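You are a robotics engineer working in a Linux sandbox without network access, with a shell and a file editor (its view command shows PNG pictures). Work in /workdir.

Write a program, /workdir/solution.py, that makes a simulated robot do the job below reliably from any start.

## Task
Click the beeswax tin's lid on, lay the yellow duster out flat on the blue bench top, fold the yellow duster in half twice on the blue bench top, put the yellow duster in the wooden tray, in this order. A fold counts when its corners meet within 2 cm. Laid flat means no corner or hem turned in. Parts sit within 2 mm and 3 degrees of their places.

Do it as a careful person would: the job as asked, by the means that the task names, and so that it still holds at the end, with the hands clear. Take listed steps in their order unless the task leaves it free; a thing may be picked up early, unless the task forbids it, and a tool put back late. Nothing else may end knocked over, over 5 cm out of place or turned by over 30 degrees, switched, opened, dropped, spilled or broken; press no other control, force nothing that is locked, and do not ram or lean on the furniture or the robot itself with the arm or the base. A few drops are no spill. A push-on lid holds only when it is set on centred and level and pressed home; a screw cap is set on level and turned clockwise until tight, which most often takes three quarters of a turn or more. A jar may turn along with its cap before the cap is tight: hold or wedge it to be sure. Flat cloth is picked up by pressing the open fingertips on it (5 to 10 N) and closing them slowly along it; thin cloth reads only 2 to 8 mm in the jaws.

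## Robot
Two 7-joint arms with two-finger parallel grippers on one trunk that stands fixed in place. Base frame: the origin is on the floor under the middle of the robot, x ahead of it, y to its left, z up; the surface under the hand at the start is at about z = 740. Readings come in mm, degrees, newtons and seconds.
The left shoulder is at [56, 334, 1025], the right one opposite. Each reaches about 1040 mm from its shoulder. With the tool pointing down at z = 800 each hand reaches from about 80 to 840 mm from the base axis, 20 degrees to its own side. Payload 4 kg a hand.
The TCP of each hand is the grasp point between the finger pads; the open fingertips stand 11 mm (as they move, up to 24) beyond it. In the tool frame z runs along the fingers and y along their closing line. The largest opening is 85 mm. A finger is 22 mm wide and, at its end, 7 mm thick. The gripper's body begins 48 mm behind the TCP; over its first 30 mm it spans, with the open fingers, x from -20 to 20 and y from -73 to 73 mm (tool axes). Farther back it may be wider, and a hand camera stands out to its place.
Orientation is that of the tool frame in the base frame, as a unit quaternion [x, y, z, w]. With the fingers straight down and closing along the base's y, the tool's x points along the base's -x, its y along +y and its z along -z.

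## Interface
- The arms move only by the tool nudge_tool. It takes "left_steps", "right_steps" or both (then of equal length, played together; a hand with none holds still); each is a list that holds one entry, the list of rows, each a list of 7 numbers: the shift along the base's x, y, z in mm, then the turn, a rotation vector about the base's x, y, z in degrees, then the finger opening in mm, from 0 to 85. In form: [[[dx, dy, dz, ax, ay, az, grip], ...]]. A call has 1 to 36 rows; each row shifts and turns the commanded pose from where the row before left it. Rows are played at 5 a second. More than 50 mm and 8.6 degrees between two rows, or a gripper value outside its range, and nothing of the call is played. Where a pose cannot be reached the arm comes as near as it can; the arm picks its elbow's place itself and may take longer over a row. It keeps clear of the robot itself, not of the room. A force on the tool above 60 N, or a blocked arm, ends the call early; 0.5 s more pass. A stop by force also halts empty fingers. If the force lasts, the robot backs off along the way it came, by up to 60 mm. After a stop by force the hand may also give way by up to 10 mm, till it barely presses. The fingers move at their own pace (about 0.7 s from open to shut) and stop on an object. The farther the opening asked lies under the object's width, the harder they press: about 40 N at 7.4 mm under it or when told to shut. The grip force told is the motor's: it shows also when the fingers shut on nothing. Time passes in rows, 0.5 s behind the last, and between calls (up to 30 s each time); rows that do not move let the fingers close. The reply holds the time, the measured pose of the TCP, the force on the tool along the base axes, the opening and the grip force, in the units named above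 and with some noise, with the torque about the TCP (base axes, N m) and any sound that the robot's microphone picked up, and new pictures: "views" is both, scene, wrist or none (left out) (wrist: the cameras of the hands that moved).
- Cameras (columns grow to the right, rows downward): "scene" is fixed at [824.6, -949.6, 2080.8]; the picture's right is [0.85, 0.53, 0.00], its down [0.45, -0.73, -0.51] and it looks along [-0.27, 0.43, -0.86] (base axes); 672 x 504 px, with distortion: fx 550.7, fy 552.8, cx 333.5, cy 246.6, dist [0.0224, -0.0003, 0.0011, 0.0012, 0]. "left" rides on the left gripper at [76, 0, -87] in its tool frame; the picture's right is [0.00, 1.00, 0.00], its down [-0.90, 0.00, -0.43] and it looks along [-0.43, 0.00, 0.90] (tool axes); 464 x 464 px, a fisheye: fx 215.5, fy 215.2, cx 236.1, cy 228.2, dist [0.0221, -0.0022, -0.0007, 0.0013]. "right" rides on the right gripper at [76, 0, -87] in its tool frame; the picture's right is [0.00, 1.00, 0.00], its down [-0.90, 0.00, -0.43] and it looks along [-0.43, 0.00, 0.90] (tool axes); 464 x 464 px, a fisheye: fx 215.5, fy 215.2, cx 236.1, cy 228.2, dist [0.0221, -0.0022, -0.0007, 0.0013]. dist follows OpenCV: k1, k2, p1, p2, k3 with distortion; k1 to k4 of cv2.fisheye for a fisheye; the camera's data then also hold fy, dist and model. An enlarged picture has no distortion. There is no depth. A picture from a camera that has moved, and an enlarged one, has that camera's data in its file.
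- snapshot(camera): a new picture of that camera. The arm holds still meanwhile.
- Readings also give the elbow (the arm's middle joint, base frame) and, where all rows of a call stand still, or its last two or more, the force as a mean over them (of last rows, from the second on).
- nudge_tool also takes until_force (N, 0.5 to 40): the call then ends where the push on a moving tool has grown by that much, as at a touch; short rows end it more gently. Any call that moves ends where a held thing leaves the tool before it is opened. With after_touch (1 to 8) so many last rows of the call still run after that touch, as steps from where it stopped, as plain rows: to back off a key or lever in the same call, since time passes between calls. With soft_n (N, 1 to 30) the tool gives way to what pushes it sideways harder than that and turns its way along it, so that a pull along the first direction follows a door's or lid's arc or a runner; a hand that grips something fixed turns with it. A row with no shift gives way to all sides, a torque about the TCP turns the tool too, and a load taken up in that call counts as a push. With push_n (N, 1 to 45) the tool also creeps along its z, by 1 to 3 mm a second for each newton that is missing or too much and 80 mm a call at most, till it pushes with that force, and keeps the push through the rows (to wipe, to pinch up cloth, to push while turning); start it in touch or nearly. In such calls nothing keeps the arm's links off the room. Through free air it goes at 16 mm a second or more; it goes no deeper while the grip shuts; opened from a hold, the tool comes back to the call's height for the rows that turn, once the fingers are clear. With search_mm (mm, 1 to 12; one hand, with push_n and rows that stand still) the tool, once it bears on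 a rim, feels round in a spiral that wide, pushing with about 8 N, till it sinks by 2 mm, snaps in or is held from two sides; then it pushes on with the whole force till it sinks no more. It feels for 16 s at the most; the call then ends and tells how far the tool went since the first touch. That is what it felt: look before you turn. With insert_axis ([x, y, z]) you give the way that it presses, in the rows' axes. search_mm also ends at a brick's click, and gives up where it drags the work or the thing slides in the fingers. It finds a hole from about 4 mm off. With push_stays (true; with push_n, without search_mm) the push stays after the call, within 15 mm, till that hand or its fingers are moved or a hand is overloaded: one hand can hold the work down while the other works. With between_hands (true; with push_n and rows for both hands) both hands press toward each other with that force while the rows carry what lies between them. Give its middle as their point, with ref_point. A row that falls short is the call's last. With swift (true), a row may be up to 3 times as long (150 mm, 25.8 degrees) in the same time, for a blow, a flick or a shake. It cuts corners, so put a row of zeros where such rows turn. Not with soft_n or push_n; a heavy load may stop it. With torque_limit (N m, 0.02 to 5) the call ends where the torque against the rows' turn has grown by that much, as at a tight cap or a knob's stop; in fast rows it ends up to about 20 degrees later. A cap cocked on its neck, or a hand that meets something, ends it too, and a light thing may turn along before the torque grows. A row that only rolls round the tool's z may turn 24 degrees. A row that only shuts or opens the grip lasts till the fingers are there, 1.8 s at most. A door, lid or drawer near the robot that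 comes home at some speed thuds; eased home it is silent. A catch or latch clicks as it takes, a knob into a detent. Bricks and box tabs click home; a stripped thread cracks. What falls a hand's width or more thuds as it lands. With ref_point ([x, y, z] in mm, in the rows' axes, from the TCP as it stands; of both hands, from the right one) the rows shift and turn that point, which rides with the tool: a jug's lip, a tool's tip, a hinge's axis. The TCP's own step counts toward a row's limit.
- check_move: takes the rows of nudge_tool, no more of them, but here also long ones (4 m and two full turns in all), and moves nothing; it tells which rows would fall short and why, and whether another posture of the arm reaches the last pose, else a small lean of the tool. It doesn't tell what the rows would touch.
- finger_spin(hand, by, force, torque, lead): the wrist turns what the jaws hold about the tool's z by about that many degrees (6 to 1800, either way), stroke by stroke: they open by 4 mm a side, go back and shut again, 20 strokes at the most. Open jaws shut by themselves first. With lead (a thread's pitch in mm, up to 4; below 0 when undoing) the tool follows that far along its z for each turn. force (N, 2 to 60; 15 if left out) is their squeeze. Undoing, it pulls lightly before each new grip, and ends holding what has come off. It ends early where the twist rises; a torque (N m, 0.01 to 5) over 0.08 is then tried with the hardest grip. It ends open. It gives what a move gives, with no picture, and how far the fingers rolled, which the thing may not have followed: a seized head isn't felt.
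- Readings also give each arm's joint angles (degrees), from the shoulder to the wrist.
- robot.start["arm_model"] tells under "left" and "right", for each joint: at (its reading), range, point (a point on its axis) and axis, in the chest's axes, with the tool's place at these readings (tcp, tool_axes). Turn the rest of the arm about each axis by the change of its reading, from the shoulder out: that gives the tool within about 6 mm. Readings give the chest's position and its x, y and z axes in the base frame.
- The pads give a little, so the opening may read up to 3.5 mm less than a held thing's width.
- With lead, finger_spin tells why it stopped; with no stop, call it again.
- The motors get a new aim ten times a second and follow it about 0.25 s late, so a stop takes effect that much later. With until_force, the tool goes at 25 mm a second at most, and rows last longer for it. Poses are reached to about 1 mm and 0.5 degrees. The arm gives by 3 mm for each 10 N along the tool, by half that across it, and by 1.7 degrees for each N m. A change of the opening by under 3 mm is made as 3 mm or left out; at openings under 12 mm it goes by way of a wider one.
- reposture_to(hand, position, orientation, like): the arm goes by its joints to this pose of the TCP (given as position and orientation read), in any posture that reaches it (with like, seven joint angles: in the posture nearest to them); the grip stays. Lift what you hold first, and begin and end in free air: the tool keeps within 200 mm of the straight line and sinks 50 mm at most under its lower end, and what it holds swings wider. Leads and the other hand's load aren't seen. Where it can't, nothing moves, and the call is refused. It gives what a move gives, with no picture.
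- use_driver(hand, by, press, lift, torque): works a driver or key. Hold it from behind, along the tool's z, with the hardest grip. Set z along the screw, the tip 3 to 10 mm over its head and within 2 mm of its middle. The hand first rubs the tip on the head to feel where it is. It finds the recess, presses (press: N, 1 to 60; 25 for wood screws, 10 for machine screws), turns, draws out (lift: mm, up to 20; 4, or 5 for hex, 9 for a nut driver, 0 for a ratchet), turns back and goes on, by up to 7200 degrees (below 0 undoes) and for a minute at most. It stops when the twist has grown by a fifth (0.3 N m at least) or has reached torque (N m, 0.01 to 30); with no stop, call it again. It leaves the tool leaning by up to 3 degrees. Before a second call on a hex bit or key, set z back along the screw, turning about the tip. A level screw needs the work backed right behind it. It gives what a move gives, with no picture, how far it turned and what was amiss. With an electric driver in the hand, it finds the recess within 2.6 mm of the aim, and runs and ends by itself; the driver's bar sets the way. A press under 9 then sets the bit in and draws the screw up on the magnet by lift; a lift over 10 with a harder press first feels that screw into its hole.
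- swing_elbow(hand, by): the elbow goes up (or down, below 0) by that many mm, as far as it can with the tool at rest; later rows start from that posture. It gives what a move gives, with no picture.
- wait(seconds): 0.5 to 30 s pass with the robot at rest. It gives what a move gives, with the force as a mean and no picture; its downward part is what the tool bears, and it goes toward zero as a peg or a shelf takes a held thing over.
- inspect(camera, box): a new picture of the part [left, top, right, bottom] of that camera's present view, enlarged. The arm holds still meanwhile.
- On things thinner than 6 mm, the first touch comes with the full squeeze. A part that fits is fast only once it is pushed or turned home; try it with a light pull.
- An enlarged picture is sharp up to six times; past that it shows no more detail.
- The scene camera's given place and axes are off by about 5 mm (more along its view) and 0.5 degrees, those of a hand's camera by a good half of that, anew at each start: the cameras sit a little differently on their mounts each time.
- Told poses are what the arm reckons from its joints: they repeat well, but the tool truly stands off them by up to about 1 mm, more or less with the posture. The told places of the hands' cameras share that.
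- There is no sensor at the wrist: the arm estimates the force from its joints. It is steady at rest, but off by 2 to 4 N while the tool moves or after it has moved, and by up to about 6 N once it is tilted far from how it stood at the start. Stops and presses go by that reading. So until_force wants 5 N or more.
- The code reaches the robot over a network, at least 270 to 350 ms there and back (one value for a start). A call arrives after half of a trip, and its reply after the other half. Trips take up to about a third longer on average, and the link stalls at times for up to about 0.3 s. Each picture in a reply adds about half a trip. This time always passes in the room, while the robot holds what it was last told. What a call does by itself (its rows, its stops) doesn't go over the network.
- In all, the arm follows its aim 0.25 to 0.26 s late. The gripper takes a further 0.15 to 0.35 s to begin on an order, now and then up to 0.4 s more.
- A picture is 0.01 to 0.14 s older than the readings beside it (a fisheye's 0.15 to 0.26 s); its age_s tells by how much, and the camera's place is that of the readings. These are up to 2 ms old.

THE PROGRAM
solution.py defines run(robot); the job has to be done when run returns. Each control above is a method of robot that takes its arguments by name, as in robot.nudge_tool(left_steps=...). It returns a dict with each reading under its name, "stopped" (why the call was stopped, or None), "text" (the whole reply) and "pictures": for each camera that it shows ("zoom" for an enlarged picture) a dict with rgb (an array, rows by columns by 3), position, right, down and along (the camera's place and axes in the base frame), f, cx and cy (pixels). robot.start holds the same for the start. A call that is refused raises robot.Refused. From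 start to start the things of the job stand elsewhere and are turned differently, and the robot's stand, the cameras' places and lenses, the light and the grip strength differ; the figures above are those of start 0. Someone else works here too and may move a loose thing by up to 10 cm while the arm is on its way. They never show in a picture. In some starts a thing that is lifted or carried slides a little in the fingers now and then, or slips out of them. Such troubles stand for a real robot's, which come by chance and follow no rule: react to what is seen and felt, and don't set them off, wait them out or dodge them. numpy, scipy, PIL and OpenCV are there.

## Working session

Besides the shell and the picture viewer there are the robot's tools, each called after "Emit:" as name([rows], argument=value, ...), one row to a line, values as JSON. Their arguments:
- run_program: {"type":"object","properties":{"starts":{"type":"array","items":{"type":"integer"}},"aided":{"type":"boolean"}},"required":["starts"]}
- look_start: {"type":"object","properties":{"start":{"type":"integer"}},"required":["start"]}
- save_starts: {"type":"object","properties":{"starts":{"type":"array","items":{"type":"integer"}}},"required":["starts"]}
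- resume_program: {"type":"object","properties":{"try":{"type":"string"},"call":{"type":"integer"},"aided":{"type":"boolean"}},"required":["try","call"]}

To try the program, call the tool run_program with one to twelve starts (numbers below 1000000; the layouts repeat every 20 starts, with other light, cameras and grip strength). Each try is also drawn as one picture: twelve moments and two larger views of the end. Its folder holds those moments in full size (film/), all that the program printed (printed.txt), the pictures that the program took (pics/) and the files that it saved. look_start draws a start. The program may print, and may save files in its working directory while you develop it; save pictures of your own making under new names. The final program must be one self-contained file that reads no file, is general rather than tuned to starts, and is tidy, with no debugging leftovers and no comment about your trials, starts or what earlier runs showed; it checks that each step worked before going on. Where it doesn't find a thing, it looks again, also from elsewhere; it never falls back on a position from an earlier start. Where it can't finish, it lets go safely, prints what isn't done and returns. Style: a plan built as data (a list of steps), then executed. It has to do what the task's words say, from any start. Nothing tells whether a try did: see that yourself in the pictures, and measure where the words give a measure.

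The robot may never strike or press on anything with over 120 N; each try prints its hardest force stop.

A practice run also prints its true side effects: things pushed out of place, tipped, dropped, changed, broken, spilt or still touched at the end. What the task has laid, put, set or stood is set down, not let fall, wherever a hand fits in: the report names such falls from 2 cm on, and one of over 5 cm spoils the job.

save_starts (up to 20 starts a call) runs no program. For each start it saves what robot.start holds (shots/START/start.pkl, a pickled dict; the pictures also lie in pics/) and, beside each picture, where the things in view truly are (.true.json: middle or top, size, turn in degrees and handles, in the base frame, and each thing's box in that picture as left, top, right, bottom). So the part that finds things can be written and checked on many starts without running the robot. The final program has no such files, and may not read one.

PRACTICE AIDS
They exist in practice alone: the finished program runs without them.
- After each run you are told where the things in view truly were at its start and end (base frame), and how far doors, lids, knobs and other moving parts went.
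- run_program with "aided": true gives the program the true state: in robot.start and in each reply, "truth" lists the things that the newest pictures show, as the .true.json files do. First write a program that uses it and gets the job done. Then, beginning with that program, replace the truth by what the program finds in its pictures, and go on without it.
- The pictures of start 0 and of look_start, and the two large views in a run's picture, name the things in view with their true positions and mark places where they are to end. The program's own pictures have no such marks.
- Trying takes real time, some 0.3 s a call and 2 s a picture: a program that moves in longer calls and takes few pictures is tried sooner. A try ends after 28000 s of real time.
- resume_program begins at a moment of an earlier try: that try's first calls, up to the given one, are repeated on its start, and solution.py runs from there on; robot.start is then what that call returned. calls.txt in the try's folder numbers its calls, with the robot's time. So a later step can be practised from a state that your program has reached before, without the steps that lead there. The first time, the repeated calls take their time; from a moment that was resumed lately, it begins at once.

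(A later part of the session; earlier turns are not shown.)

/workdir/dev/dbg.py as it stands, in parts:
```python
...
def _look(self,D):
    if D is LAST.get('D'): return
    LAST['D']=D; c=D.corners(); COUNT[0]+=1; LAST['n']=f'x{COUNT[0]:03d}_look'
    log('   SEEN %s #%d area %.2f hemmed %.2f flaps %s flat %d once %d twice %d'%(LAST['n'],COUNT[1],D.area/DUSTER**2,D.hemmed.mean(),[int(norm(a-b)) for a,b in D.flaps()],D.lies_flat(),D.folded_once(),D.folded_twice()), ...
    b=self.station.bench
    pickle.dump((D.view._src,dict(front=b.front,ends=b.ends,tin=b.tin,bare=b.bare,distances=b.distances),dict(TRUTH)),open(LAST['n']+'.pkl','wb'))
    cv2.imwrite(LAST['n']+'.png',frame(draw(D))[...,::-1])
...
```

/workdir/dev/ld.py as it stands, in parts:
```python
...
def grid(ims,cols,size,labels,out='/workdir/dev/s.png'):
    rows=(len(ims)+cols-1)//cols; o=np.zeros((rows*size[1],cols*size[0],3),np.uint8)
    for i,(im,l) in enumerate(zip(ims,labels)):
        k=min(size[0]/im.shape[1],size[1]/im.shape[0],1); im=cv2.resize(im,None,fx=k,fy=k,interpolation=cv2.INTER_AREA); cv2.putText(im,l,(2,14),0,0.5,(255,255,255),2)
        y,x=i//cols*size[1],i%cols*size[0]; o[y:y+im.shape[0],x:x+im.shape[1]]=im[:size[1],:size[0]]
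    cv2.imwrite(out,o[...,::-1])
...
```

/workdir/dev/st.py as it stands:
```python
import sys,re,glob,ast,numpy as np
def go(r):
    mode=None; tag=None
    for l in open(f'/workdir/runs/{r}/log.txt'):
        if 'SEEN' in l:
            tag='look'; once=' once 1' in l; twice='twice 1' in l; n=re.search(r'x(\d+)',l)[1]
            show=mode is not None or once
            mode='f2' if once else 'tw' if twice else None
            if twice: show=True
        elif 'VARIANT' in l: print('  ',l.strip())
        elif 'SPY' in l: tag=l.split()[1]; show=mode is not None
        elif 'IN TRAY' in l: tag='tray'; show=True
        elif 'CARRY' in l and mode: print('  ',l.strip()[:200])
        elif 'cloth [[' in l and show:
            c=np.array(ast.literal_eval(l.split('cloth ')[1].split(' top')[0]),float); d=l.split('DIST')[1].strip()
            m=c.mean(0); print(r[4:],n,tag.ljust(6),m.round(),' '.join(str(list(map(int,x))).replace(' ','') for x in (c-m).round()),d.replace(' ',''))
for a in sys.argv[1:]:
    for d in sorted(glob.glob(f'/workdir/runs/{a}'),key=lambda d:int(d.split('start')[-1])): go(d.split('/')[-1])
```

```bash
cd /workdir/dev; python3 sm.py '043_start*' | cut -c1-190
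```

```text
===== 043_start0
 1 #9 t23 A0.22 h0.50 000 fl[60] s169,179,119,143 | o0.21 [83,131,77,96,67,178] => tip tn96 g2.8/40
 2 #25 t58 A0.54 h0.38 000 fl[] s341,213,311,147 | o0.52 [298,231,217,144,74,430] => pair149 tn-63 g6.4/11 2.4/40 taut146
 3 #45 t100 A0.76 h0.58 000 fl[82] s346,296,226,311 | o0.71 [303,292,269,123,290,388] => pair229 tn89 g2.0/40 2.4/40 taut223
 4 #67 t148 A0.95 h0.82 000 fl[12] s365,298,315,345 | o0.89 [320,269,319,335,418,458] => pair265 tn-1 g2.4/34 2.4/40 taut267 FWD
 5 #88 t185 A0.86 h0.74 000 fl[] s326,264,334,281 | o0.87 [323,270,334,295,442,424] => slide_in tn0
 6 #102 t203 A1.05 h1.00 100 fl[] s331,331,334,335 | o1.0 [334,335,335,336,475,473] 50 => fold_once tn1 g2.4/39 2.4/40
 7 #121 t240 A0.52 h0.68 010 fl[] s333,165,335,163 | o0.5 [334,9,337,2,339,332] => fold_again tn3 g3.6/13
 8 #138 t274 A0.28 h0.57 000 fl[37] s190,159,167,158 | o0.28 [20,20,35,5,40,15] => pair129 tn2 g4.8/26 6.4/19 taut112
 9 #156 t310 A0.23 h0.33 000 fl[69] s164,110,182,127 | o0.22 [63,37,32,17,48,46] => tip tn-52 g1.3/40 LEFT
10 #171 t343 A0.25 h0.34 000 fl[22] s170,131,138,138 | o0.24 [159,36,158,30,188,128] => tip tn-35 g2.4/40
11 #189 t381 A0.46 h0.55 000 fl[21,17] s257,102,318,186 | o0.44 [259,83,282,14,292,252] => tip tn-15 g2.8/20
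12 #205 t414 A0.40 h0.65 000 fl[73,11] s403,212,297,43 | o0.39 [295,218,137,290,421,139] => pair115 tn-87 g2.4/14 2.4/40 slack281
13 #224 t462 A0.49 h0.69 000 fl[54,20,19] s68,280,358,260 | o0.47 [245,258,226,276,62,273] => pair228 tn41 g2.8/40 2.4/14 taut258 FWD (rp)
14 #243 t505 A0.42 h0.51 000 fl[85] s263,162,210,182 | o0.43 [240,121,247,244,243,342] => pair139 tn2 g24.8/0 27.2/0 !the pinch did not take the cloth well
15 #258 t527 A0.39 h0.51 000 fl[78] s258,185,189,166 | o0.41 [232,115,247,251,254,328] => pair126 tn-4 g2.4/40 2.4/39 taut140
16 #278 t568 A0.77 h0.72 000 fl[75] s265,313,208,336 | o0.74 [308,131,315,212,351,355]
===== 043_start1
 1 #11 t26 A0.24 h0.48 000 fl[43] s204,170,126,166 | o0.22 [114,174,68,120,89,222] => tip tn97 g3.2/28 (rp)
 2 #31 t72 A0.46 h0.65 000 fl[] s395,77,349,86 | o0.44 [277,237,244,228,45,392] => pair187 tn51 g6.1/14 2.9/43 taut224
 3 #49 t112 A0.41 h0.57 000 fl[] s395,80,240,222 | o0.39 [256,236,278,241,48,391] => tip tn-25 g2.9/43
 4 #65 t148 A0.42 h0.62 000 fl[82,34] s315,124,307,95 | o0.4 [115,93,236,224,28,295] => pair131 tn-9 g3.2/42 6.4/34 taut147
 5 #85 t190 A0.76 h0.97 000 fl[14] s330,232,274,302 | o0.73 [326,226,268,302,426,362] => pair289 tn-28 g2.9/12 2.6/43 FWD
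 6 #105 t228 A0.84 h0.73 000 fl[] s333,270,319,263 | o0.81 [329,280,319,278,435,420] => slide_in tn0
 7 #119 t249 A1.05 h1.00 100 fl[] s334,335,323,334 | o1.0 [333,336,321,334,474,463] 50 => fold_once tn-0 g2.6/42 2.6/43
 8 #138 t285 A0.53 h0.69 010 fl[] s335,168,337,166 | o0.5 [335,7,329,10,338,326] => fold_again tn-4 g3.5/43
 9 #155 t319 A0.25 h0.54 001 fl[13] s174,163,150,150 | o0.24 [36,44,17,6,12,30] => put_away tn-11 g7.7/21
10 #173 t348 A0.30 h0.40 000 fl[31,11] s179,179,150,164 | o0.25 [42,29,38,5,42,37] => tip tn45 g1.6/36 (rp)
11 #189 t391 A0.30 h0.48 000 fl[39,26] s266,79,294,47 | o0.28 [126,99,90,133,195,9] => pair125 tn-44 g3.5/42 1.9/43 taut121
12 #206 t426 A0.71 h0.61 000 fl[99] s287,214,320,181 | o0.66 [179,259,153,225,179,373] => pair225 tn43 g2.6/43 2.6/43 taut220
13 #228 t465 A0.87 h0.76 000 fl[35] s336,299,293,288 | o0.83 [266,264,261,336,379,415] => pair293 tn5 g2.6/43 2.9/11 FWD
14 #248 t502 A0.85 h0.74 000 fl[] s330,272,335,276 | o0.83 [287,329,287,330,437,437] => slide_in tn0
15 #262 t522 A1.05 h1.00 100 fl[] s337,336,334,335 | o1.0 [339,331,337,335,475,474] 78 => fold_once tn0 g3.2/42 2.9/14
16 #281 t560 A0.52 h0.68 010 fl[] s338,166,335,153 | o0.5 [4,337,7,335,340,332] => fold_again tn-5 g10.2/43
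17 #296 t589 A0.29 h0.53 000 fl[24,11] s196,163,189,138 | o0.28 [12,40,20,30,49,20]
===== 043_start2
 1 #9 t24 A0.22 h0.41 000 fl[56,25] s191,174,99,175 | o0.21 [89,160,88,132,94,218] => tip tn-35 g4.1/14
 2 #25 t54 A0.51 h0.51 000 fl[] s264,231,317,113 | o0.49 [227,211,207,180,31,398] => pair188 tn-10 g2.3/28 4.1/10 taut268 FWD (rp)
 3 #46 t104 A0.52 h0.60 000 fl[] s300,122,300,234 | o0.54 [302,204,308,249,352,372] => pair237 tn17 g2.9/12 2.9/12 taut232
 4 #64 t141 A0.92 h0.71 000 fl[] s330,323,305,305 | o0.86 [298,310,332,296,439,434] => pair289 tn-5 g2.3/27 2.9/10 FWD
 5 #84 t176 A0.84 h0.75 000 fl[] s329,265,337,272 | o0.82 [332,277,330,281,438,427] => slide_in tn0
 6 #98 t194 A1.05 h1.00 100 fl[] s333,335,334,335 | o1.0 [333,332,335,337,477,469] 50 => fold_once tn1 g2.3/28 2.3/28 (rp)
 7 #119 t242 A0.53 h0.68 010 fl[] s338,165,335,167 | o0.51 [339,5,334,4,337,336] => fold_again tn-6 g3.5/28
 8 #136 t278 A0.26 h0.53 001 fl[10] s170,162,158,158 | o0.25 [14,11,31,9,24,21] => put_away tn-3 g12.8/28
 9 #155 t312 A0.25 h0.55 001 fl[11] s160,160,142,170 | o0.24 [4,8,15,6,9,8] IN TRAY => tip tn45 g2.3/28 (rp)
10 #177 t365 A0.43 h0.58 000 fl[96,71,29] s246,217,111,280 | o0.4 [123,247,168,170,124,238] => pair116 tn36 g3.5/28 2.0/28 slack280
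11 #197 t410 A0.49 h0.65 000 fl[88,38,21] s265,284,326,95 | o0.47 [172,260,248,292,301,126] => pair139 tn50 g6.1/10 2.3/28 taut201
12 #215 t449 A0.45 h0.55 000 fl[79,17,13] s334,244,343,42 | o0.44 [129,285,202,302,268,228] => pair233 tn-17 g8.1/19 2.0/25 taut243 FWD
13 #234 t491 A0.80 h0.73 000 fl[] s322,248,330,266 | o0.8 [277,328,248,308,435,387] => slide_in tn0
14 #248 t509 A1.04 h1.00 100 fl[] s325,331,334,334 | o1.0 [333,330,333,325,471,464] 78 => fold_once tn3 g36.5/0 27.5/0 !the pinch did not take the cloth well
15 #263 t532 A0.86 h1.00 000 fl[] s325,273,325,277 | o0.83 [276,323,275,327,429,423] => pair281 tn4 g2.3/28 2.3/28 FWD (rp)
16 #285 t575 A0.84 h0.74 000 fl[] s326,266,331,269 | o0.85 [283,328,269,324,434,420]
===== 043_start3
 1 #9 t24 A0.23 h0.53 000 fl[45,15] s171,167,112,192 | o0.22 [84,197,62,153,127,233] => tip tn96 g3.7/26
 2 #27 t62 A0.40 h0.49 000 fl[] s398,118,359,20 | o0.38 [173,175,273,245,60,414] => pair191 tn30 g7.1/20 2.3/26 taut240 FWD (rp) !the duster is nowhere to be seen (rp) !the duster is nowhere
===== 043_start5
 1 #11 t27 A0.23 h0.38 000 fl[50] s185,144,122,157 | o0.22 [108,161,99,126,79,224] => tip tn88 g2.4/35
 2 #27 t60 A0.48 h0.68 000 fl[32,31,12] s396,54,421,36 | o0.44 [298,272,202,201,29,397] => pair140 tn-54 g2.4/35 2.4/35 taut155
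 3 #47 t104 A0.46 h0.47 000 fl[61,15,12,11,11,10] s368,102,340,76 | o0.41 [268,183,200,177,94,340] => pair261 tn106 g2.7/12 5.1/18 taut245 FWD (rp) !the duster is nowhere to be seen (rp) !th
===== 043_start6
 1 #11 t27 A0.24 h0.47 000 fl[62,15] s165,175,132,173 | o0.23 [76,154,95,153,89,227] => tip tn112 g4.3/22
 2 #27 t58 A0.46 h0.55 000 fl[80] s352,134,314,71 | o0.44 [157,306,116,241,149,395] => pair249 tn1 g4.0/41 4.3/40 taut244 FWD !the duster is nowhere to be seen (rp) !the duster is nowhere to
===== 043_start9
 1 #9 t23 A0.22 h0.42 000 fl[55] s192,162,127,144 | o0.21 [124,168,95,118,90,230] => tip tn20 g6.4/11
 2 #25 t54 A0.43 h0.99 000 fl[] s291,96,311,200 | o0.44 [98,317,207,300,330,348] => pair270 tn24 g2.3/43 3.9/43 FWD
 3 #43 t88 A0.37 h0.70 000 fl[] s245,86,295,208 | o0.43 [216,247,249,301,355,295] => pair201 tn35 g2.3/43 2.1/43 taut195
 4 #63 t128 A0.92 h0.81 000 fl[] s331,299,300,320 | o0.89 [280,338,330,279,403,458] => pair289 tn1 g2.3/43 2.3/43 FWD
 5 #83 t162 A0.80 h0.74 000 fl[] s322,265,327,261 | o0.82 [272,323,277,334,430,427] => slide_in tn0
 6 #97 t182 A1.02 h1.00 100 fl[] s326,330,326,330 | o1.0 [337,332,335,336,475,472] 78 => fold_once tn-2 g2.8/13 3.2/43
 7 #114 t215 A0.47 h0.68 010 fl[] s332,147,323,151 | o0.48 [6,332,1,337,337,332] => fold_again tn7 g3.2/43
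 8 #133 t251 A0.26 h0.55 001 fl[17] s169,154,153,178 | o0.25 [20,24,11,28,18,32] => put_away tn-6 g5.3/30
 9 #151 t280 A0.27 h0.55 000 fl[39] s165,160,161,167 | o0.25 [17,23,30,27,36,13] => tip tn-15 g2.8/20
10 #168 t318 A0.34 h0.51 000 fl[73,29] s234,144,240,142 | o0.33 [45,202,61,163,196,161] => pair196 tn-11 g26.0/0 28.1/0 !the pinch did not take the cloth well
11 #183 t339 A0.34 h0.50 000 fl[73] s223,148,238,149 | o0.34 [43,200,51,161,191,163] => pair159 tn7 g2.1/43 3.2/18 taut167 (rp)
12 #206 t392 A0.35 h0.44 000 fl[47,21,15] s221,153,276,143 | o0.35 [15,238,45,197,240,194] => tip tn50 g3.9/43
13 #221 t430 A0.26 h0.43 000 fl[14] s99,180,150,162 | o0.26 [25,151,55,116,138,119] => tip tn91 g2.1/42
14 #237 t458 A0.45 h0.66 000 fl[40] s233,118,318,203 | o0.45 [129,229,158,191,177,307] => pair165 tn25 g2.1/43 2.3/13 taut165
15 #257 t503 A0.82 h0.58 000 fl[34] s323,272,292,289 | o0.79 [225,291,265,325,413,370] => pair249 tn-3 g2.3/43 2.1/43 taut243 FWD
16 #278 t539 A0.80 h0.74 000 fl[] s322,263,330,262 | o0.83 [287,327,274,320,435,422] => slide_in tn0
17 #292 t556 A1.01 h1.00 100 fl[] s322,330,330,327 | o1.0 [332,332,334,328,467,470] 50 => fold_once tn0 g2.3/43 2.3/43
18 #311 t592 A0.51 h0.68 010 fl[] s330,166,331,162 | o0.51 [6,336,7,329,334,331] => fold_again tn7 g3.9/43
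19 #326 t621 A0.28 h0.57 000 fl[28] s196,156,167,154 | o0.28 [16,34,30,17,45,17]
===== 043_start12
 1 #11 t28 A0.24 h0.58 000 fl[50,22] s162,177,118,158 | o0.23 [106,159,90,129,70,233] => tip tn90 g3.1/24
 2 #27 t59 A0.34 h0.41 000 fl[59] s292,173,340,42 | o0.32 [262,284,129,115,28,308] => pair125 tn-61 g25.0/0 27.3/0 !the pinch did not take the cloth well
 3 #42 t86 A0.33 h0.41 000 fl[57] s348,59,358,16 | o0.32 [258,281,128,104,36,310] => tip tn11 g3.1/24
 4 #58 t121 A0.44 h0.69 000 fl[24,13] s308,112,284,143 | o0.42 [109,133,264,275,184,332] => pair138 tn-0 g3.9/24 2.3/24 taut267 FWD
 5 #77 t164 A0.68 h0.71 000 fl[] s333,244,334,182 | o0.67 [244,302,259,333,423,377] => slide_in tn0
 6 #91 t186 A1.05 h1.00 100 fl[] s320,329,335,332 | o1.0 [330,316,330,335,467,460] 78 => fold_once tn-14 g3.5/24 2.3/24
 7 #110 t224 A0.51 h0.68 010 fl[] s337,164,348,145 | o0.49 [17,321,7,337,330,328] => fold_again tn-0 g6.6/16
 8 #127 t260 A0.29 h0.53 000 fl[37] s189,164,170,158 | o0.28 [23,32,21,33,13,46] => pair121 tn2 g3.5/11 5.1/10 taut112
 9 #144 t296 A0.26 h0.72 000 fl[31,19,18] s120,172,145,169 | o0.25 [52,198,171,25,180,71] => tip tn-95 g25.0/0 !the pinch did not take the cloth well
10 #154 t316 A0.27 h0.75 000 fl[31] s129,162,145,175 | o0.26 [52,205,186,26,203,72] => tip tn125 g4.7/22
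11 #170 t347 A0.34 h0.57 000 fl[55] s279,113,308,34 | o0.31 [234,225,83,15,85,247] => tip tn-136 g4.3/14
12 #186 t380 A0.41 h0.50 000 fl[40] s334,34,295,176 | o0.38 [269,313,61,73,44,310] => pair197 tn-9 g7.0/15 2.3/24 taut196
13 #208 t423 A0.34 h0.44 000 fl[] s287,84,260,152 | o0.32 [278,269,24,50,73,263] => tip tn117 g3.9/24
14 #224 t454 A0.46 h0.31 000 fl[] s332,81,325,157 | o0.43 [47,274,28,224,239,257] => tip tn64 g2.0/24
15 #240 t487 A0.50 h0.72 000 fl[85,64] s256,118,340,187 | o0.47 [76,245,88,241,275,236] => pair181 tn5 g2.0/24 1.6/24 LEFT slack279 (rp)
16 #261 t534 A0.42 h0.64 000 fl[72] s175,308,32,351 | o0.39 [21,150,225,301,163,295] => pair237 tn75 g2.3/24 4.3/20 taut273 FWD !the duster is nowhere to be seen (rp) !the duster is nowhere 
===== 043_start13
 1 #11 t28 A0.22 h0.47 000 fl[58] s161,153,126,128 | o0.2 [114,144,97,94,84,200] => tip tn93 g4.8/24
 2 #27 t61 A0.50 h0.39 000 fl[] s422,138,350,27 | o0.47 [271,214,197,137,60,407] => pair122 tn-35 g2.2/29 1.9/39 taut158
 3 #47 t105 A0.70 h0.75 000 fl[84,25] s255,308,196,310 | o0.66 [190,191,315,224,288,350] => pair309 tn-85 g3.0/10 1.9/39 LEFT
 4 #68 t153 A0.36 h0.26 000 fl[42,42,15] s193,96,206,224 | o0.33 [129,92,61,163,177,120] => tip tn-35 g1.9/39
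 5 #88 t191 A0.31 h0.37 000 fl[68,38] s291,118,255,33 | o0.29 [7,121,81,186,114,193] => tip tn-75 g1.9/39
 6 #104 t225 A0.39 h0.41 000 fl[73] s326,120,294,89 | o0.37 [300,66,100,233,323,102] => pair235 tn-5 g24.8/0 27.8/0 !the pinch did not take the cloth well
 7 #117 t247 A0.38 h0.45 000 fl[72] s320,118,294,81 | o0.36 [283,82,101,224,317,102] => tip tn162 g5.2/12
 8 #133 t280 A0.38 h0.41 000 fl[71,52,46] s358,128,319,33 | o0.36 [92,260,282,81,351,32] => tip tn-140 g25.5/0 !the pinch did not take the cloth well
 9 #146 t303 A0.37 h0.40 000 fl[71,50,45] s344,116,311,33 | o0.36 [84,257,275,81,338,30] => pair113 tn8 g6.3/24 5.2/27 taut112
10 #163 t340 A0.52 h0.66 000 fl[34,26,13] s142,297,188,271 | o0.49 [265,282,178,120,253,319] => pair217 tn-79 g1.5/39 2.2/31 slack280
11 #182 t384 A0.70 h0.66 000 fl[116] s334,318,334,150 | o0.65 [266,312,329,169,185,406] => pair293 tn24 g2.2/39 2.2/39 FWD
12 #202 t423 A0.82 h0.70 000 fl[] s324,266,305,274 | o0.79 [317,253,321,285,425,409] => slide_in tn0
13 #216 t443 A1.04 h0.96 000 fl[] s334,331,296,337 | o0.98 [314,306,330,333,468,438] => pair289 tn2 g2.2/38 3.0/12 FWD
14 #236 t483 A0.84 h0.72 000 fl[] s333,251,326,271 | o0.82 [326,260,325,286,430,419] => slide_in tn0
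15 #250 t504 A1.06 h0.99 000 fl[] s335,316,329,338 | o1.0 [327,317,330,333,470,454] => pair289 tn1 g2.2/39 3.0/10 FWD
16 #270 t541 A0.84 h0.73 000 fl[] s330,251,330,274 | o0.81 [329,257,327,281,429,419] => slide_in tn0
17 #284 t561 A1.06 h0.99 000 fl[] s338,318,331,338 | o1.0 [332,318,332,335,474,457]
===== 043_start16
 1 #9 t24 A0.22 h0.51 000 fl[57] s192,167,113,174 | o0.21 [108,145,103,123,73,226] => tip tn92 g2.3/43
 2 #25 t56 A0.51 h0.46 000 fl[] s360,147,364,104 | o0.48 [269,192,244,167,81,430] => pair261 tn5 g3.5/13 2.3/42 slack279
 3 #44 t97 A0.63 h0.60 000 fl[] s283,284,323,158 | o0.6 [251,49,267,259,206,306] => pair221 tn33 g2.7/43 2.3/43 taut219
 4 #66 t140 A0.90 h0.69 000 fl[41] s289,305,286,298 | o0.86 [247,270,297,236,420,313] => pair274 tn5 g2.3/43 2.3/15 FWD (rp)
 5 #89 t184 A0.88 h0.75 000 fl[] s330,279,330,278 | o0.86 [330,288,318,307,438,442] => slide_in tn0
 6 #103 t203 A1.05 h1.00 100 fl[] s331,338,333,334 | o1.0 [331,334,329,336,471,470] 50 => fold_once tn0 g2.3/43 2.3/43
 7 #122 t240 A0.53 h0.68 010 fl[] s338,165,335,166 | o0.5 [338,4,329,18,336,331] => fold_again tn3 g3.1/43
 8 #139 t273 A0.28 h0.55 001 fl[13] s175,167,175,159 | o0.27 [14,14,14,12,9,25] => put_away tn-0 g6.2/35
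 9 #157 t302 A0.27 h0.42 001 fl[16,11] s162,188,155,159 | o0.22 [14,18,12,9,13,22] !the tray is nowhere to be seen (rp) !the tray is nowhere to be seen
===== 043_start17
 1 #9 t24 A0.22 h0.54 000 fl[56] s171,162,124,160 | o0.21 [88,154,88,131,83,215] => tip tn-30 g1.6/35
 2 #27 t57 A0.45 h0.31 000 fl[32] s196,381,43,287 | o0.43 [163,232,118,192,100,342] => pair133 tn-8 g3.8/35 1.9/35 taut146
 3 #45 t94 A0.90 h0.87 000 fl[95] s335,326,220,318 | o0.85 [185,324,336,275,277,453] => pair289 tn-1 g2.6/34 2.6/35 FWD (rp)
 4 #67 t135 A0.83 h0.74 000 fl[] s329,263,330,267 | o0.83 [329,275,331,284,438,427] => slide_in tn0
 5 #81 t154 A1.04 h1.00 100 fl[] s333,329,331,334 | o1.0 [329,328,336,338,479,461] 50 => fold_once tn-1 g1.9/35 2.6/35
 6 #98 t185 A0.53 h0.68 010 fl[] s337,168,338,163 | o0.52 [333,9,334,7,339,328] => fold_again tn-6 g6.4/25
 7 #115 t219 A0.28 h0.55 000 fl[42,20,18] s204,157,188,119 | o0.29 [37,28,28,40,61,7] => pair133 tn8 g2.6/35 2.6/35 taut263 FWD (rp) (rp) !the duster is nowhere to be seen (rp) !the duster i
===== 043_start19
 1 #9 t24 A0.23 h0.36 000 fl[50,23] s170,173,125,148 | o0.21 [124,154,64,76,84,179] => tip tn93 g3.2/44
 2 #25 t56 A0.44 h0.63 000 fl[] s382,80,399,17 | o0.41 [274,241,220,163,58,373] => pair165 tn-3 g3.5/44 3.5/12 taut159
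 3 #46 t92 A0.43 h0.38 000 fl[23] s364,180,125,264 | o0.4 [290,248,223,170,67,337] => pair300 tn45 g3.5/44 2.6/44 (rp)
 4 #64 t137 A0.48 h0.69 000 fl[40,23] s299,72,344,296 | o0.45 [283,197,264,265,87,364] => pair225 tn-40 g2.6/44 6.1/11 taut220
 5 #84 t179 A0.73 h0.57 000 fl[67,47] s266,259,293,299 | o0.68 [261,201,268,265,330,371] => pair217 tn83 g1.9/44 2.6/43 taut209
 6 #106 t219 A0.92 h0.69 000 fl[34] s338,287,296,335 | o0.86 [253,252,334,326,412,403] => pair293 tn-6 g3.2/10 2.6/44 FWD
 7 #126 t254 A0.84 h0.74 000 fl[] s334,254,333,270 | o0.81 [330,272,320,291,424,435] => slide_in tn0
 8 #140 t273 A1.07 h1.00 100 fl[] s334,333,334,339 | o1.0 [332,334,328,333,472,466] 78 => fold_once tn-0 g28.5/0 35.5/0 !the pinch did not take the cloth well
 9 #157 t303 A0.89 h1.00 000 fl[] s330,285,327,275 | o0.85 [327,287,325,270,432,426] => pair285 tn1 g3.2/13 2.6/29 FWD
10 #175 t335 A0.84 h0.74 000 fl[] s333,264,334,267 | o0.81 [332,278,322,280,433,427] => slide_in tn0
11 #189 t353 A1.07 h1.00 100 fl[] s331,334,337,338 | o1.0 [332,336,328,334,473,467] 50 => fold_once tn0 g2.9/13 2.6/43
12 #208 t393 A0.53 h0.68 010 fl[] s338,165,341,151 | o0.51 [335,2,330,9,337,328] => fold_again tn-6 g6.1/12
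13 #225 t428 A0.29 h0.57 000 fl[50,16] s204,159,168,135 | o0.28 [42,23,78,54,65,61] => tip tn-40 g25.0/0 !the pinch did not take the cloth well
14 #236 t448 A0.29 h0.57 000 fl[46,15] s198,162,170,131 | o0.27 [38,22,76,50,58,57] => tip tn-90 g2.9/44
15 #254 t487 A0.29 h0.60 000 fl[32] s155,150,150,206 | o0.28 [51,12,45,35,62,38] => pair121 tn99 g2.6/44 7.7/21 taut131
16 #274 t526 A0.61 h0.58 000 fl[108,35] s254,302,174,298 | o0.58 [181,174,170,266,195,334] => pair233 tn-86 g2.6/44 2.9/18 taut229
17 #296 t568 A0.83 h0.77 000 fl[68,33] s271,273,306,329 | o0.77 [322,204,273,312,382,395]
```

```bash
cd /workdir/dev
python3 st.py '043_start*' | grep -v CARRY | cut -c1-150
```

```text
   VARIANT 50
start0 007 look   [ 291. -153.  741.] [-1,169,1] [-2,-165,0] [5,-170,0] [-2,167,0] [334,9,337,2,339,332]
start0 007 pinch  [ 292. -159.  742.] [-4,143,2] [2,-138,0] [6,-149,0] [-4,145,0] [281,12,294,3,292,283]
start0 007 landed [294. -97. 743.] [-4,-14,2] [0,2,-2] [7,22,-2] [-3,-11,1] [17,21,35,3,38,14]
start0 008 look   [294. -98. 742.] [-5,-15,2] [0,4,-2] [7,23,-2] [-3,-11,0] [20,20,35,5,40,15]
   VARIANT 50
start1 008 look   [386.  30. 744.] [-1,170,2] [-1,-164,4] [1,-168,-2] [1,162,-2] [335,7,329,10,338,326]
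start1 008 pinch  [388.  27. 744.] [-6,136,2] [4,-127,4] [4,-136,-2] [-4,128,-2] [263,11,264,9,272,255]
start1 008 landed [428.  29. 741.] [-9,3,1] [18,-21,0] [-4,19,0] [-5,-2,0] [36,46,21,6,17,30]
start1 009 look   [428.  32. 741.] [-8,4,0] [18,-20,0] [-5,16,1] [-5,0,0] [36,44,17,6,12,30]
start1 009 pinch  [427.  37. 744.] [-11,1,5] [19,-22,-3] [0,23,-3] [-7,-2,0] [39,49,26,7,26,33]
start1 009 landed [ 426. -246.  751.] [-12,-9,10] [20,0,-10] [1,21,-10] [-9,-11,9] [39,28,39,4,38,36]
start1 010 look   [ 426. -245.  752.] [-12,-12,12] [20,0,-11] [0,21,-11] [-8,-10,9] [42,29,38,5,42,37]
   VARIANT 78
start1 016 look   [387. -36. 742.] [-3,-170,1] [-4,-166,-1] [6,170,0] [1,166,1] [4,337,7,335,340,332]
start1 016 pinch  [392. -34. 742.] [-6,-144,0] [-6,-140,-2] [8,149,0] [4,136,0] [4,289,14,280,293,276]
start1 016 landed [461.  59. 743.] [-12,-19,-2] [-2,-13,0] [8,26,0] [5,6,1] [12,40,20,30,49,20]
start1 017 look   [461.  58. 743.] [-12,-19,-2] [-2,-13,0] [8,26,0] [5,6,1] [12,40,20,30,49,20]
   VARIANT 50
start2 007 look   [ 438. -118.  743.] [-1,170,-2] [0,-169,-2] [0,-167,3] [0,167,0] [339,5,334,4,337,336]
start2 007 pinch  [ 445. -116.  743.] [1,138,-2] [-1,-138,-2] [-2,-136,3] [2,136,0] [276,5,272,4,275,273]
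start2 007 landed [ 492. -101.  744.] [3,7,-2] [-5,-3,2] [-10,-12,-2] [11,9,2] [13,11,30,9,23,20]
start2 008 look   [ 492. -100.  744.] [3,7,-2] [-5,-4,2] [-10,-13,-2] [11,9,2] [14,11,31,9,24,21]
start2 008 pinch  [502. -84. 743.] [4,7,-2] [-5,-4,1] [-10,-12,-2] [12,8,3] [15,10,30,9,24,21]
start2 008 landed [ 460. -372.  750.] [1,0,1] [-2,-1,0] [-5,2,-4] [5,0,4] [3,6,13,5,8,8]
start2 009 look   [ 464. -391.  750.] [2,0,0] [-2,-1,0] [-4,5,-4] [5,-4,4] [4,8,15,6,9,8]
start2 010 look   [ 612. -121.  746.] [-26,37,0] [50,133,9] [-94,-66,-5] [70,-104,-4] [123,247,168,170,124,238]
   VARIANT 78
   VARIANT 78
start9 007 look   [ 384. -161.  742.] [0,-170,0] [-4,-165,0] [1,167,0] [2,167,0] [6,332,1,337,337,332]
start9 007 pinch  [ 384. -164.  742.] [4,-140,0] [0,-128,1] [-2,134,0] [-1,136,-1] [13,262,2,276,274,264]
start9 007 landed [ 364. -221.  742.] [-13,2,-1] [-4,-16,-1] [4,5,2] [13,10,-1] [20,23,11,27,18,31]
start9 008 look   [ 364. -220.  742.] [-13,1,-1] [-4,-17,-1] [4,5,2] [13,10,-1] [20,24,11,28,18,32]
start9 008 pinch  [ 353. -226.  742.] [-14,3,-1] [-1,-15,-1] [2,1,2] [12,11,1] [22,17,14,27,16,29]
start9 008 landed [ 392. -496.  748.] [-13,6,-2] [1,-4,-2] [-1,-6,2] [13,4,2] [17,4,17,26,17,14]
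start9 009 look   [ 392. -502.  748.] [-14,12,-2] [0,2,-2] [0,-21,2] [12,6,2] [17,23,30,27,36,13]
   VARIANT 50
start9 018 look   [ 380. -152.  744.] [0,-165,6] [0,-167,0] [2,169,-4] [-2,164,-2] [6,336,7,329,334,331]
start9 018 pinch  [ 386. -151.  744.] [0,-132,6] [0,-134,0] [2,136,-4] [-2,130,-2] [7,270,7,262,268,264]
start9 018 landed [ 353. -233.  741.] [3,-17,0] [10,-4,0] [-7,26,0] [-7,-5,0] [15,34,31,16,44,17]
start9 019 look   [ 352. -232.  741.] [3,-18,0] [10,-4,0] [-7,26,0] [-7,-4,0] [16,34,30,17,45,17]
   VARIANT 78
start12 007 look   [390. -42. 744.] [-3,169,-3] [6,160,8] [-1,-161,-1] [-1,-168,-3] [17,321,7,337,330,328]
start12 007 pinch  [393. -44. 744.] [-2,146,-3] [8,136,9] [-4,-134,-2] [-1,-148,-3] [19,270,14,294,280,284]
start12 007 landed [416. -78. 746.] [-6,-8,-1] [11,-18,11] [-5,4,-5] [1,24,-5] [23,32,21,33,13,46]
start12 008 look   [416. -78. 746.] [-6,-8,-1] [11,-18,11] [-5,4,-5] [1,24,-5] [23,32,21,33,13,46]
   VARIANT 50
start16 007 look   [338. -38. 746.] [-2,-170,-5] [-2,168,-5] [0,166,-2] [2,-163,11] [338,4,329,18,336,331]
start16 007 pinch  [341. -40. 746.] [2,-139,-4] [-4,139,-4] [-2,131,-2] [4,-132,10] [278,9,263,17,270,272]
start16 007 landed [345. -48. 742.] [4,0,-1] [-4,12,-1] [-2,-2,4] [3,-12,-1] [14,15,12,12,8,25]
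start16 008 look   [345. -48. 742.] [4,0,-2] [-4,12,-2] [-3,-1,4] [3,-12,-2] [14,14,14,12,9,25]
start16 008 pinch  [347. -46. 742.] [4,1,-2] [-4,13,-2] [-4,-2,4] [3,-11,-2] [14,16,13,12,10,25]
start16 008 landed [ 367. -331.  742.] [4,1,-1] [-4,13,-1] [-4,-5,4] [3,-10,-1] [14,19,10,11,11,24]
start16 009 look   [ 367. -388.  742.] [5,0,-2] [-3,12,-2] [-6,-4,4] [4,-8,-2] [14,18,12,9,13,22]
   VARIANT 50
start17 006 look   [331. -34. 743.] [3,169,-2] [0,-164,-2] [-1,-170,4] [-1,164,1] [333,9,334,7,339,328]
start17 006 pinch  [332. -31. 744.] [6,146,-2] [1,-140,-2] [-8,-133,6] [2,126,0] [286,14,259,20,279,266]
start17 006 landed [394. -47. 742.] [7,32,-1] [5,-6,-1] [-16,-25,-1] [5,-2,2] [38,28,31,34,61,5]
start17 007 look   [394. -49. 742.] [6,33,-2] [4,-4,-2] [-16,-23,-2] [6,-7,4] [37,28,28,40,61,7]
   VARIANT 78
   VARIANT 50
start19 012 look   [ 481. -118.  742.] [-1,170,-2] [-2,-165,-2] [-1,-167,0] [3,163,4] [335,2,330,9,337,328]
start19 012 pinch  [ 493. -115.  742.] [3,140,-2] [-8,-134,-2] [-7,-136,0] [12,129,4] [274,2,266,15,276,264]
start19 012 landed [ 576. -102.  742.] [4,31,-1] [-21,-8,-1] [-36,-25,-1] [53,1,4] [46,23,93,58,69,75]
start19 013 look   [ 573. -105.  743.] [5,32,-2] [-17,-4,-2] [-32,-22,-2] [44,-5,5] [42,23,78,54,65,61]
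```

```bash
cd /workdir/dev; python3 - <<'E'
import glob,cv2,numpy as np
from ld import grid
ims=[];labs=[]
for s,n in ((0,7),(1,8),(2,7),(9,7),(16,7),(17,6),(19,12)):
    for f in [f'/workdir/runs/043_start{s}/x{n:03d}_look.png']+sorted(glob.glob(f'/workdir/runs/043_start{s}/x{n:03d}_s*.jpg'))+[f'/workdir/runs/043_start{s}/x{n+1:03d}_look.png']:
        ims.append(cv2.imread(f)[...,::-1].copy()); labs.append(f'{s}:'+f.split('/')[-1][1:-4])
grid(ims,4,(400,280),labs)
E
```

```text
(no output)
```

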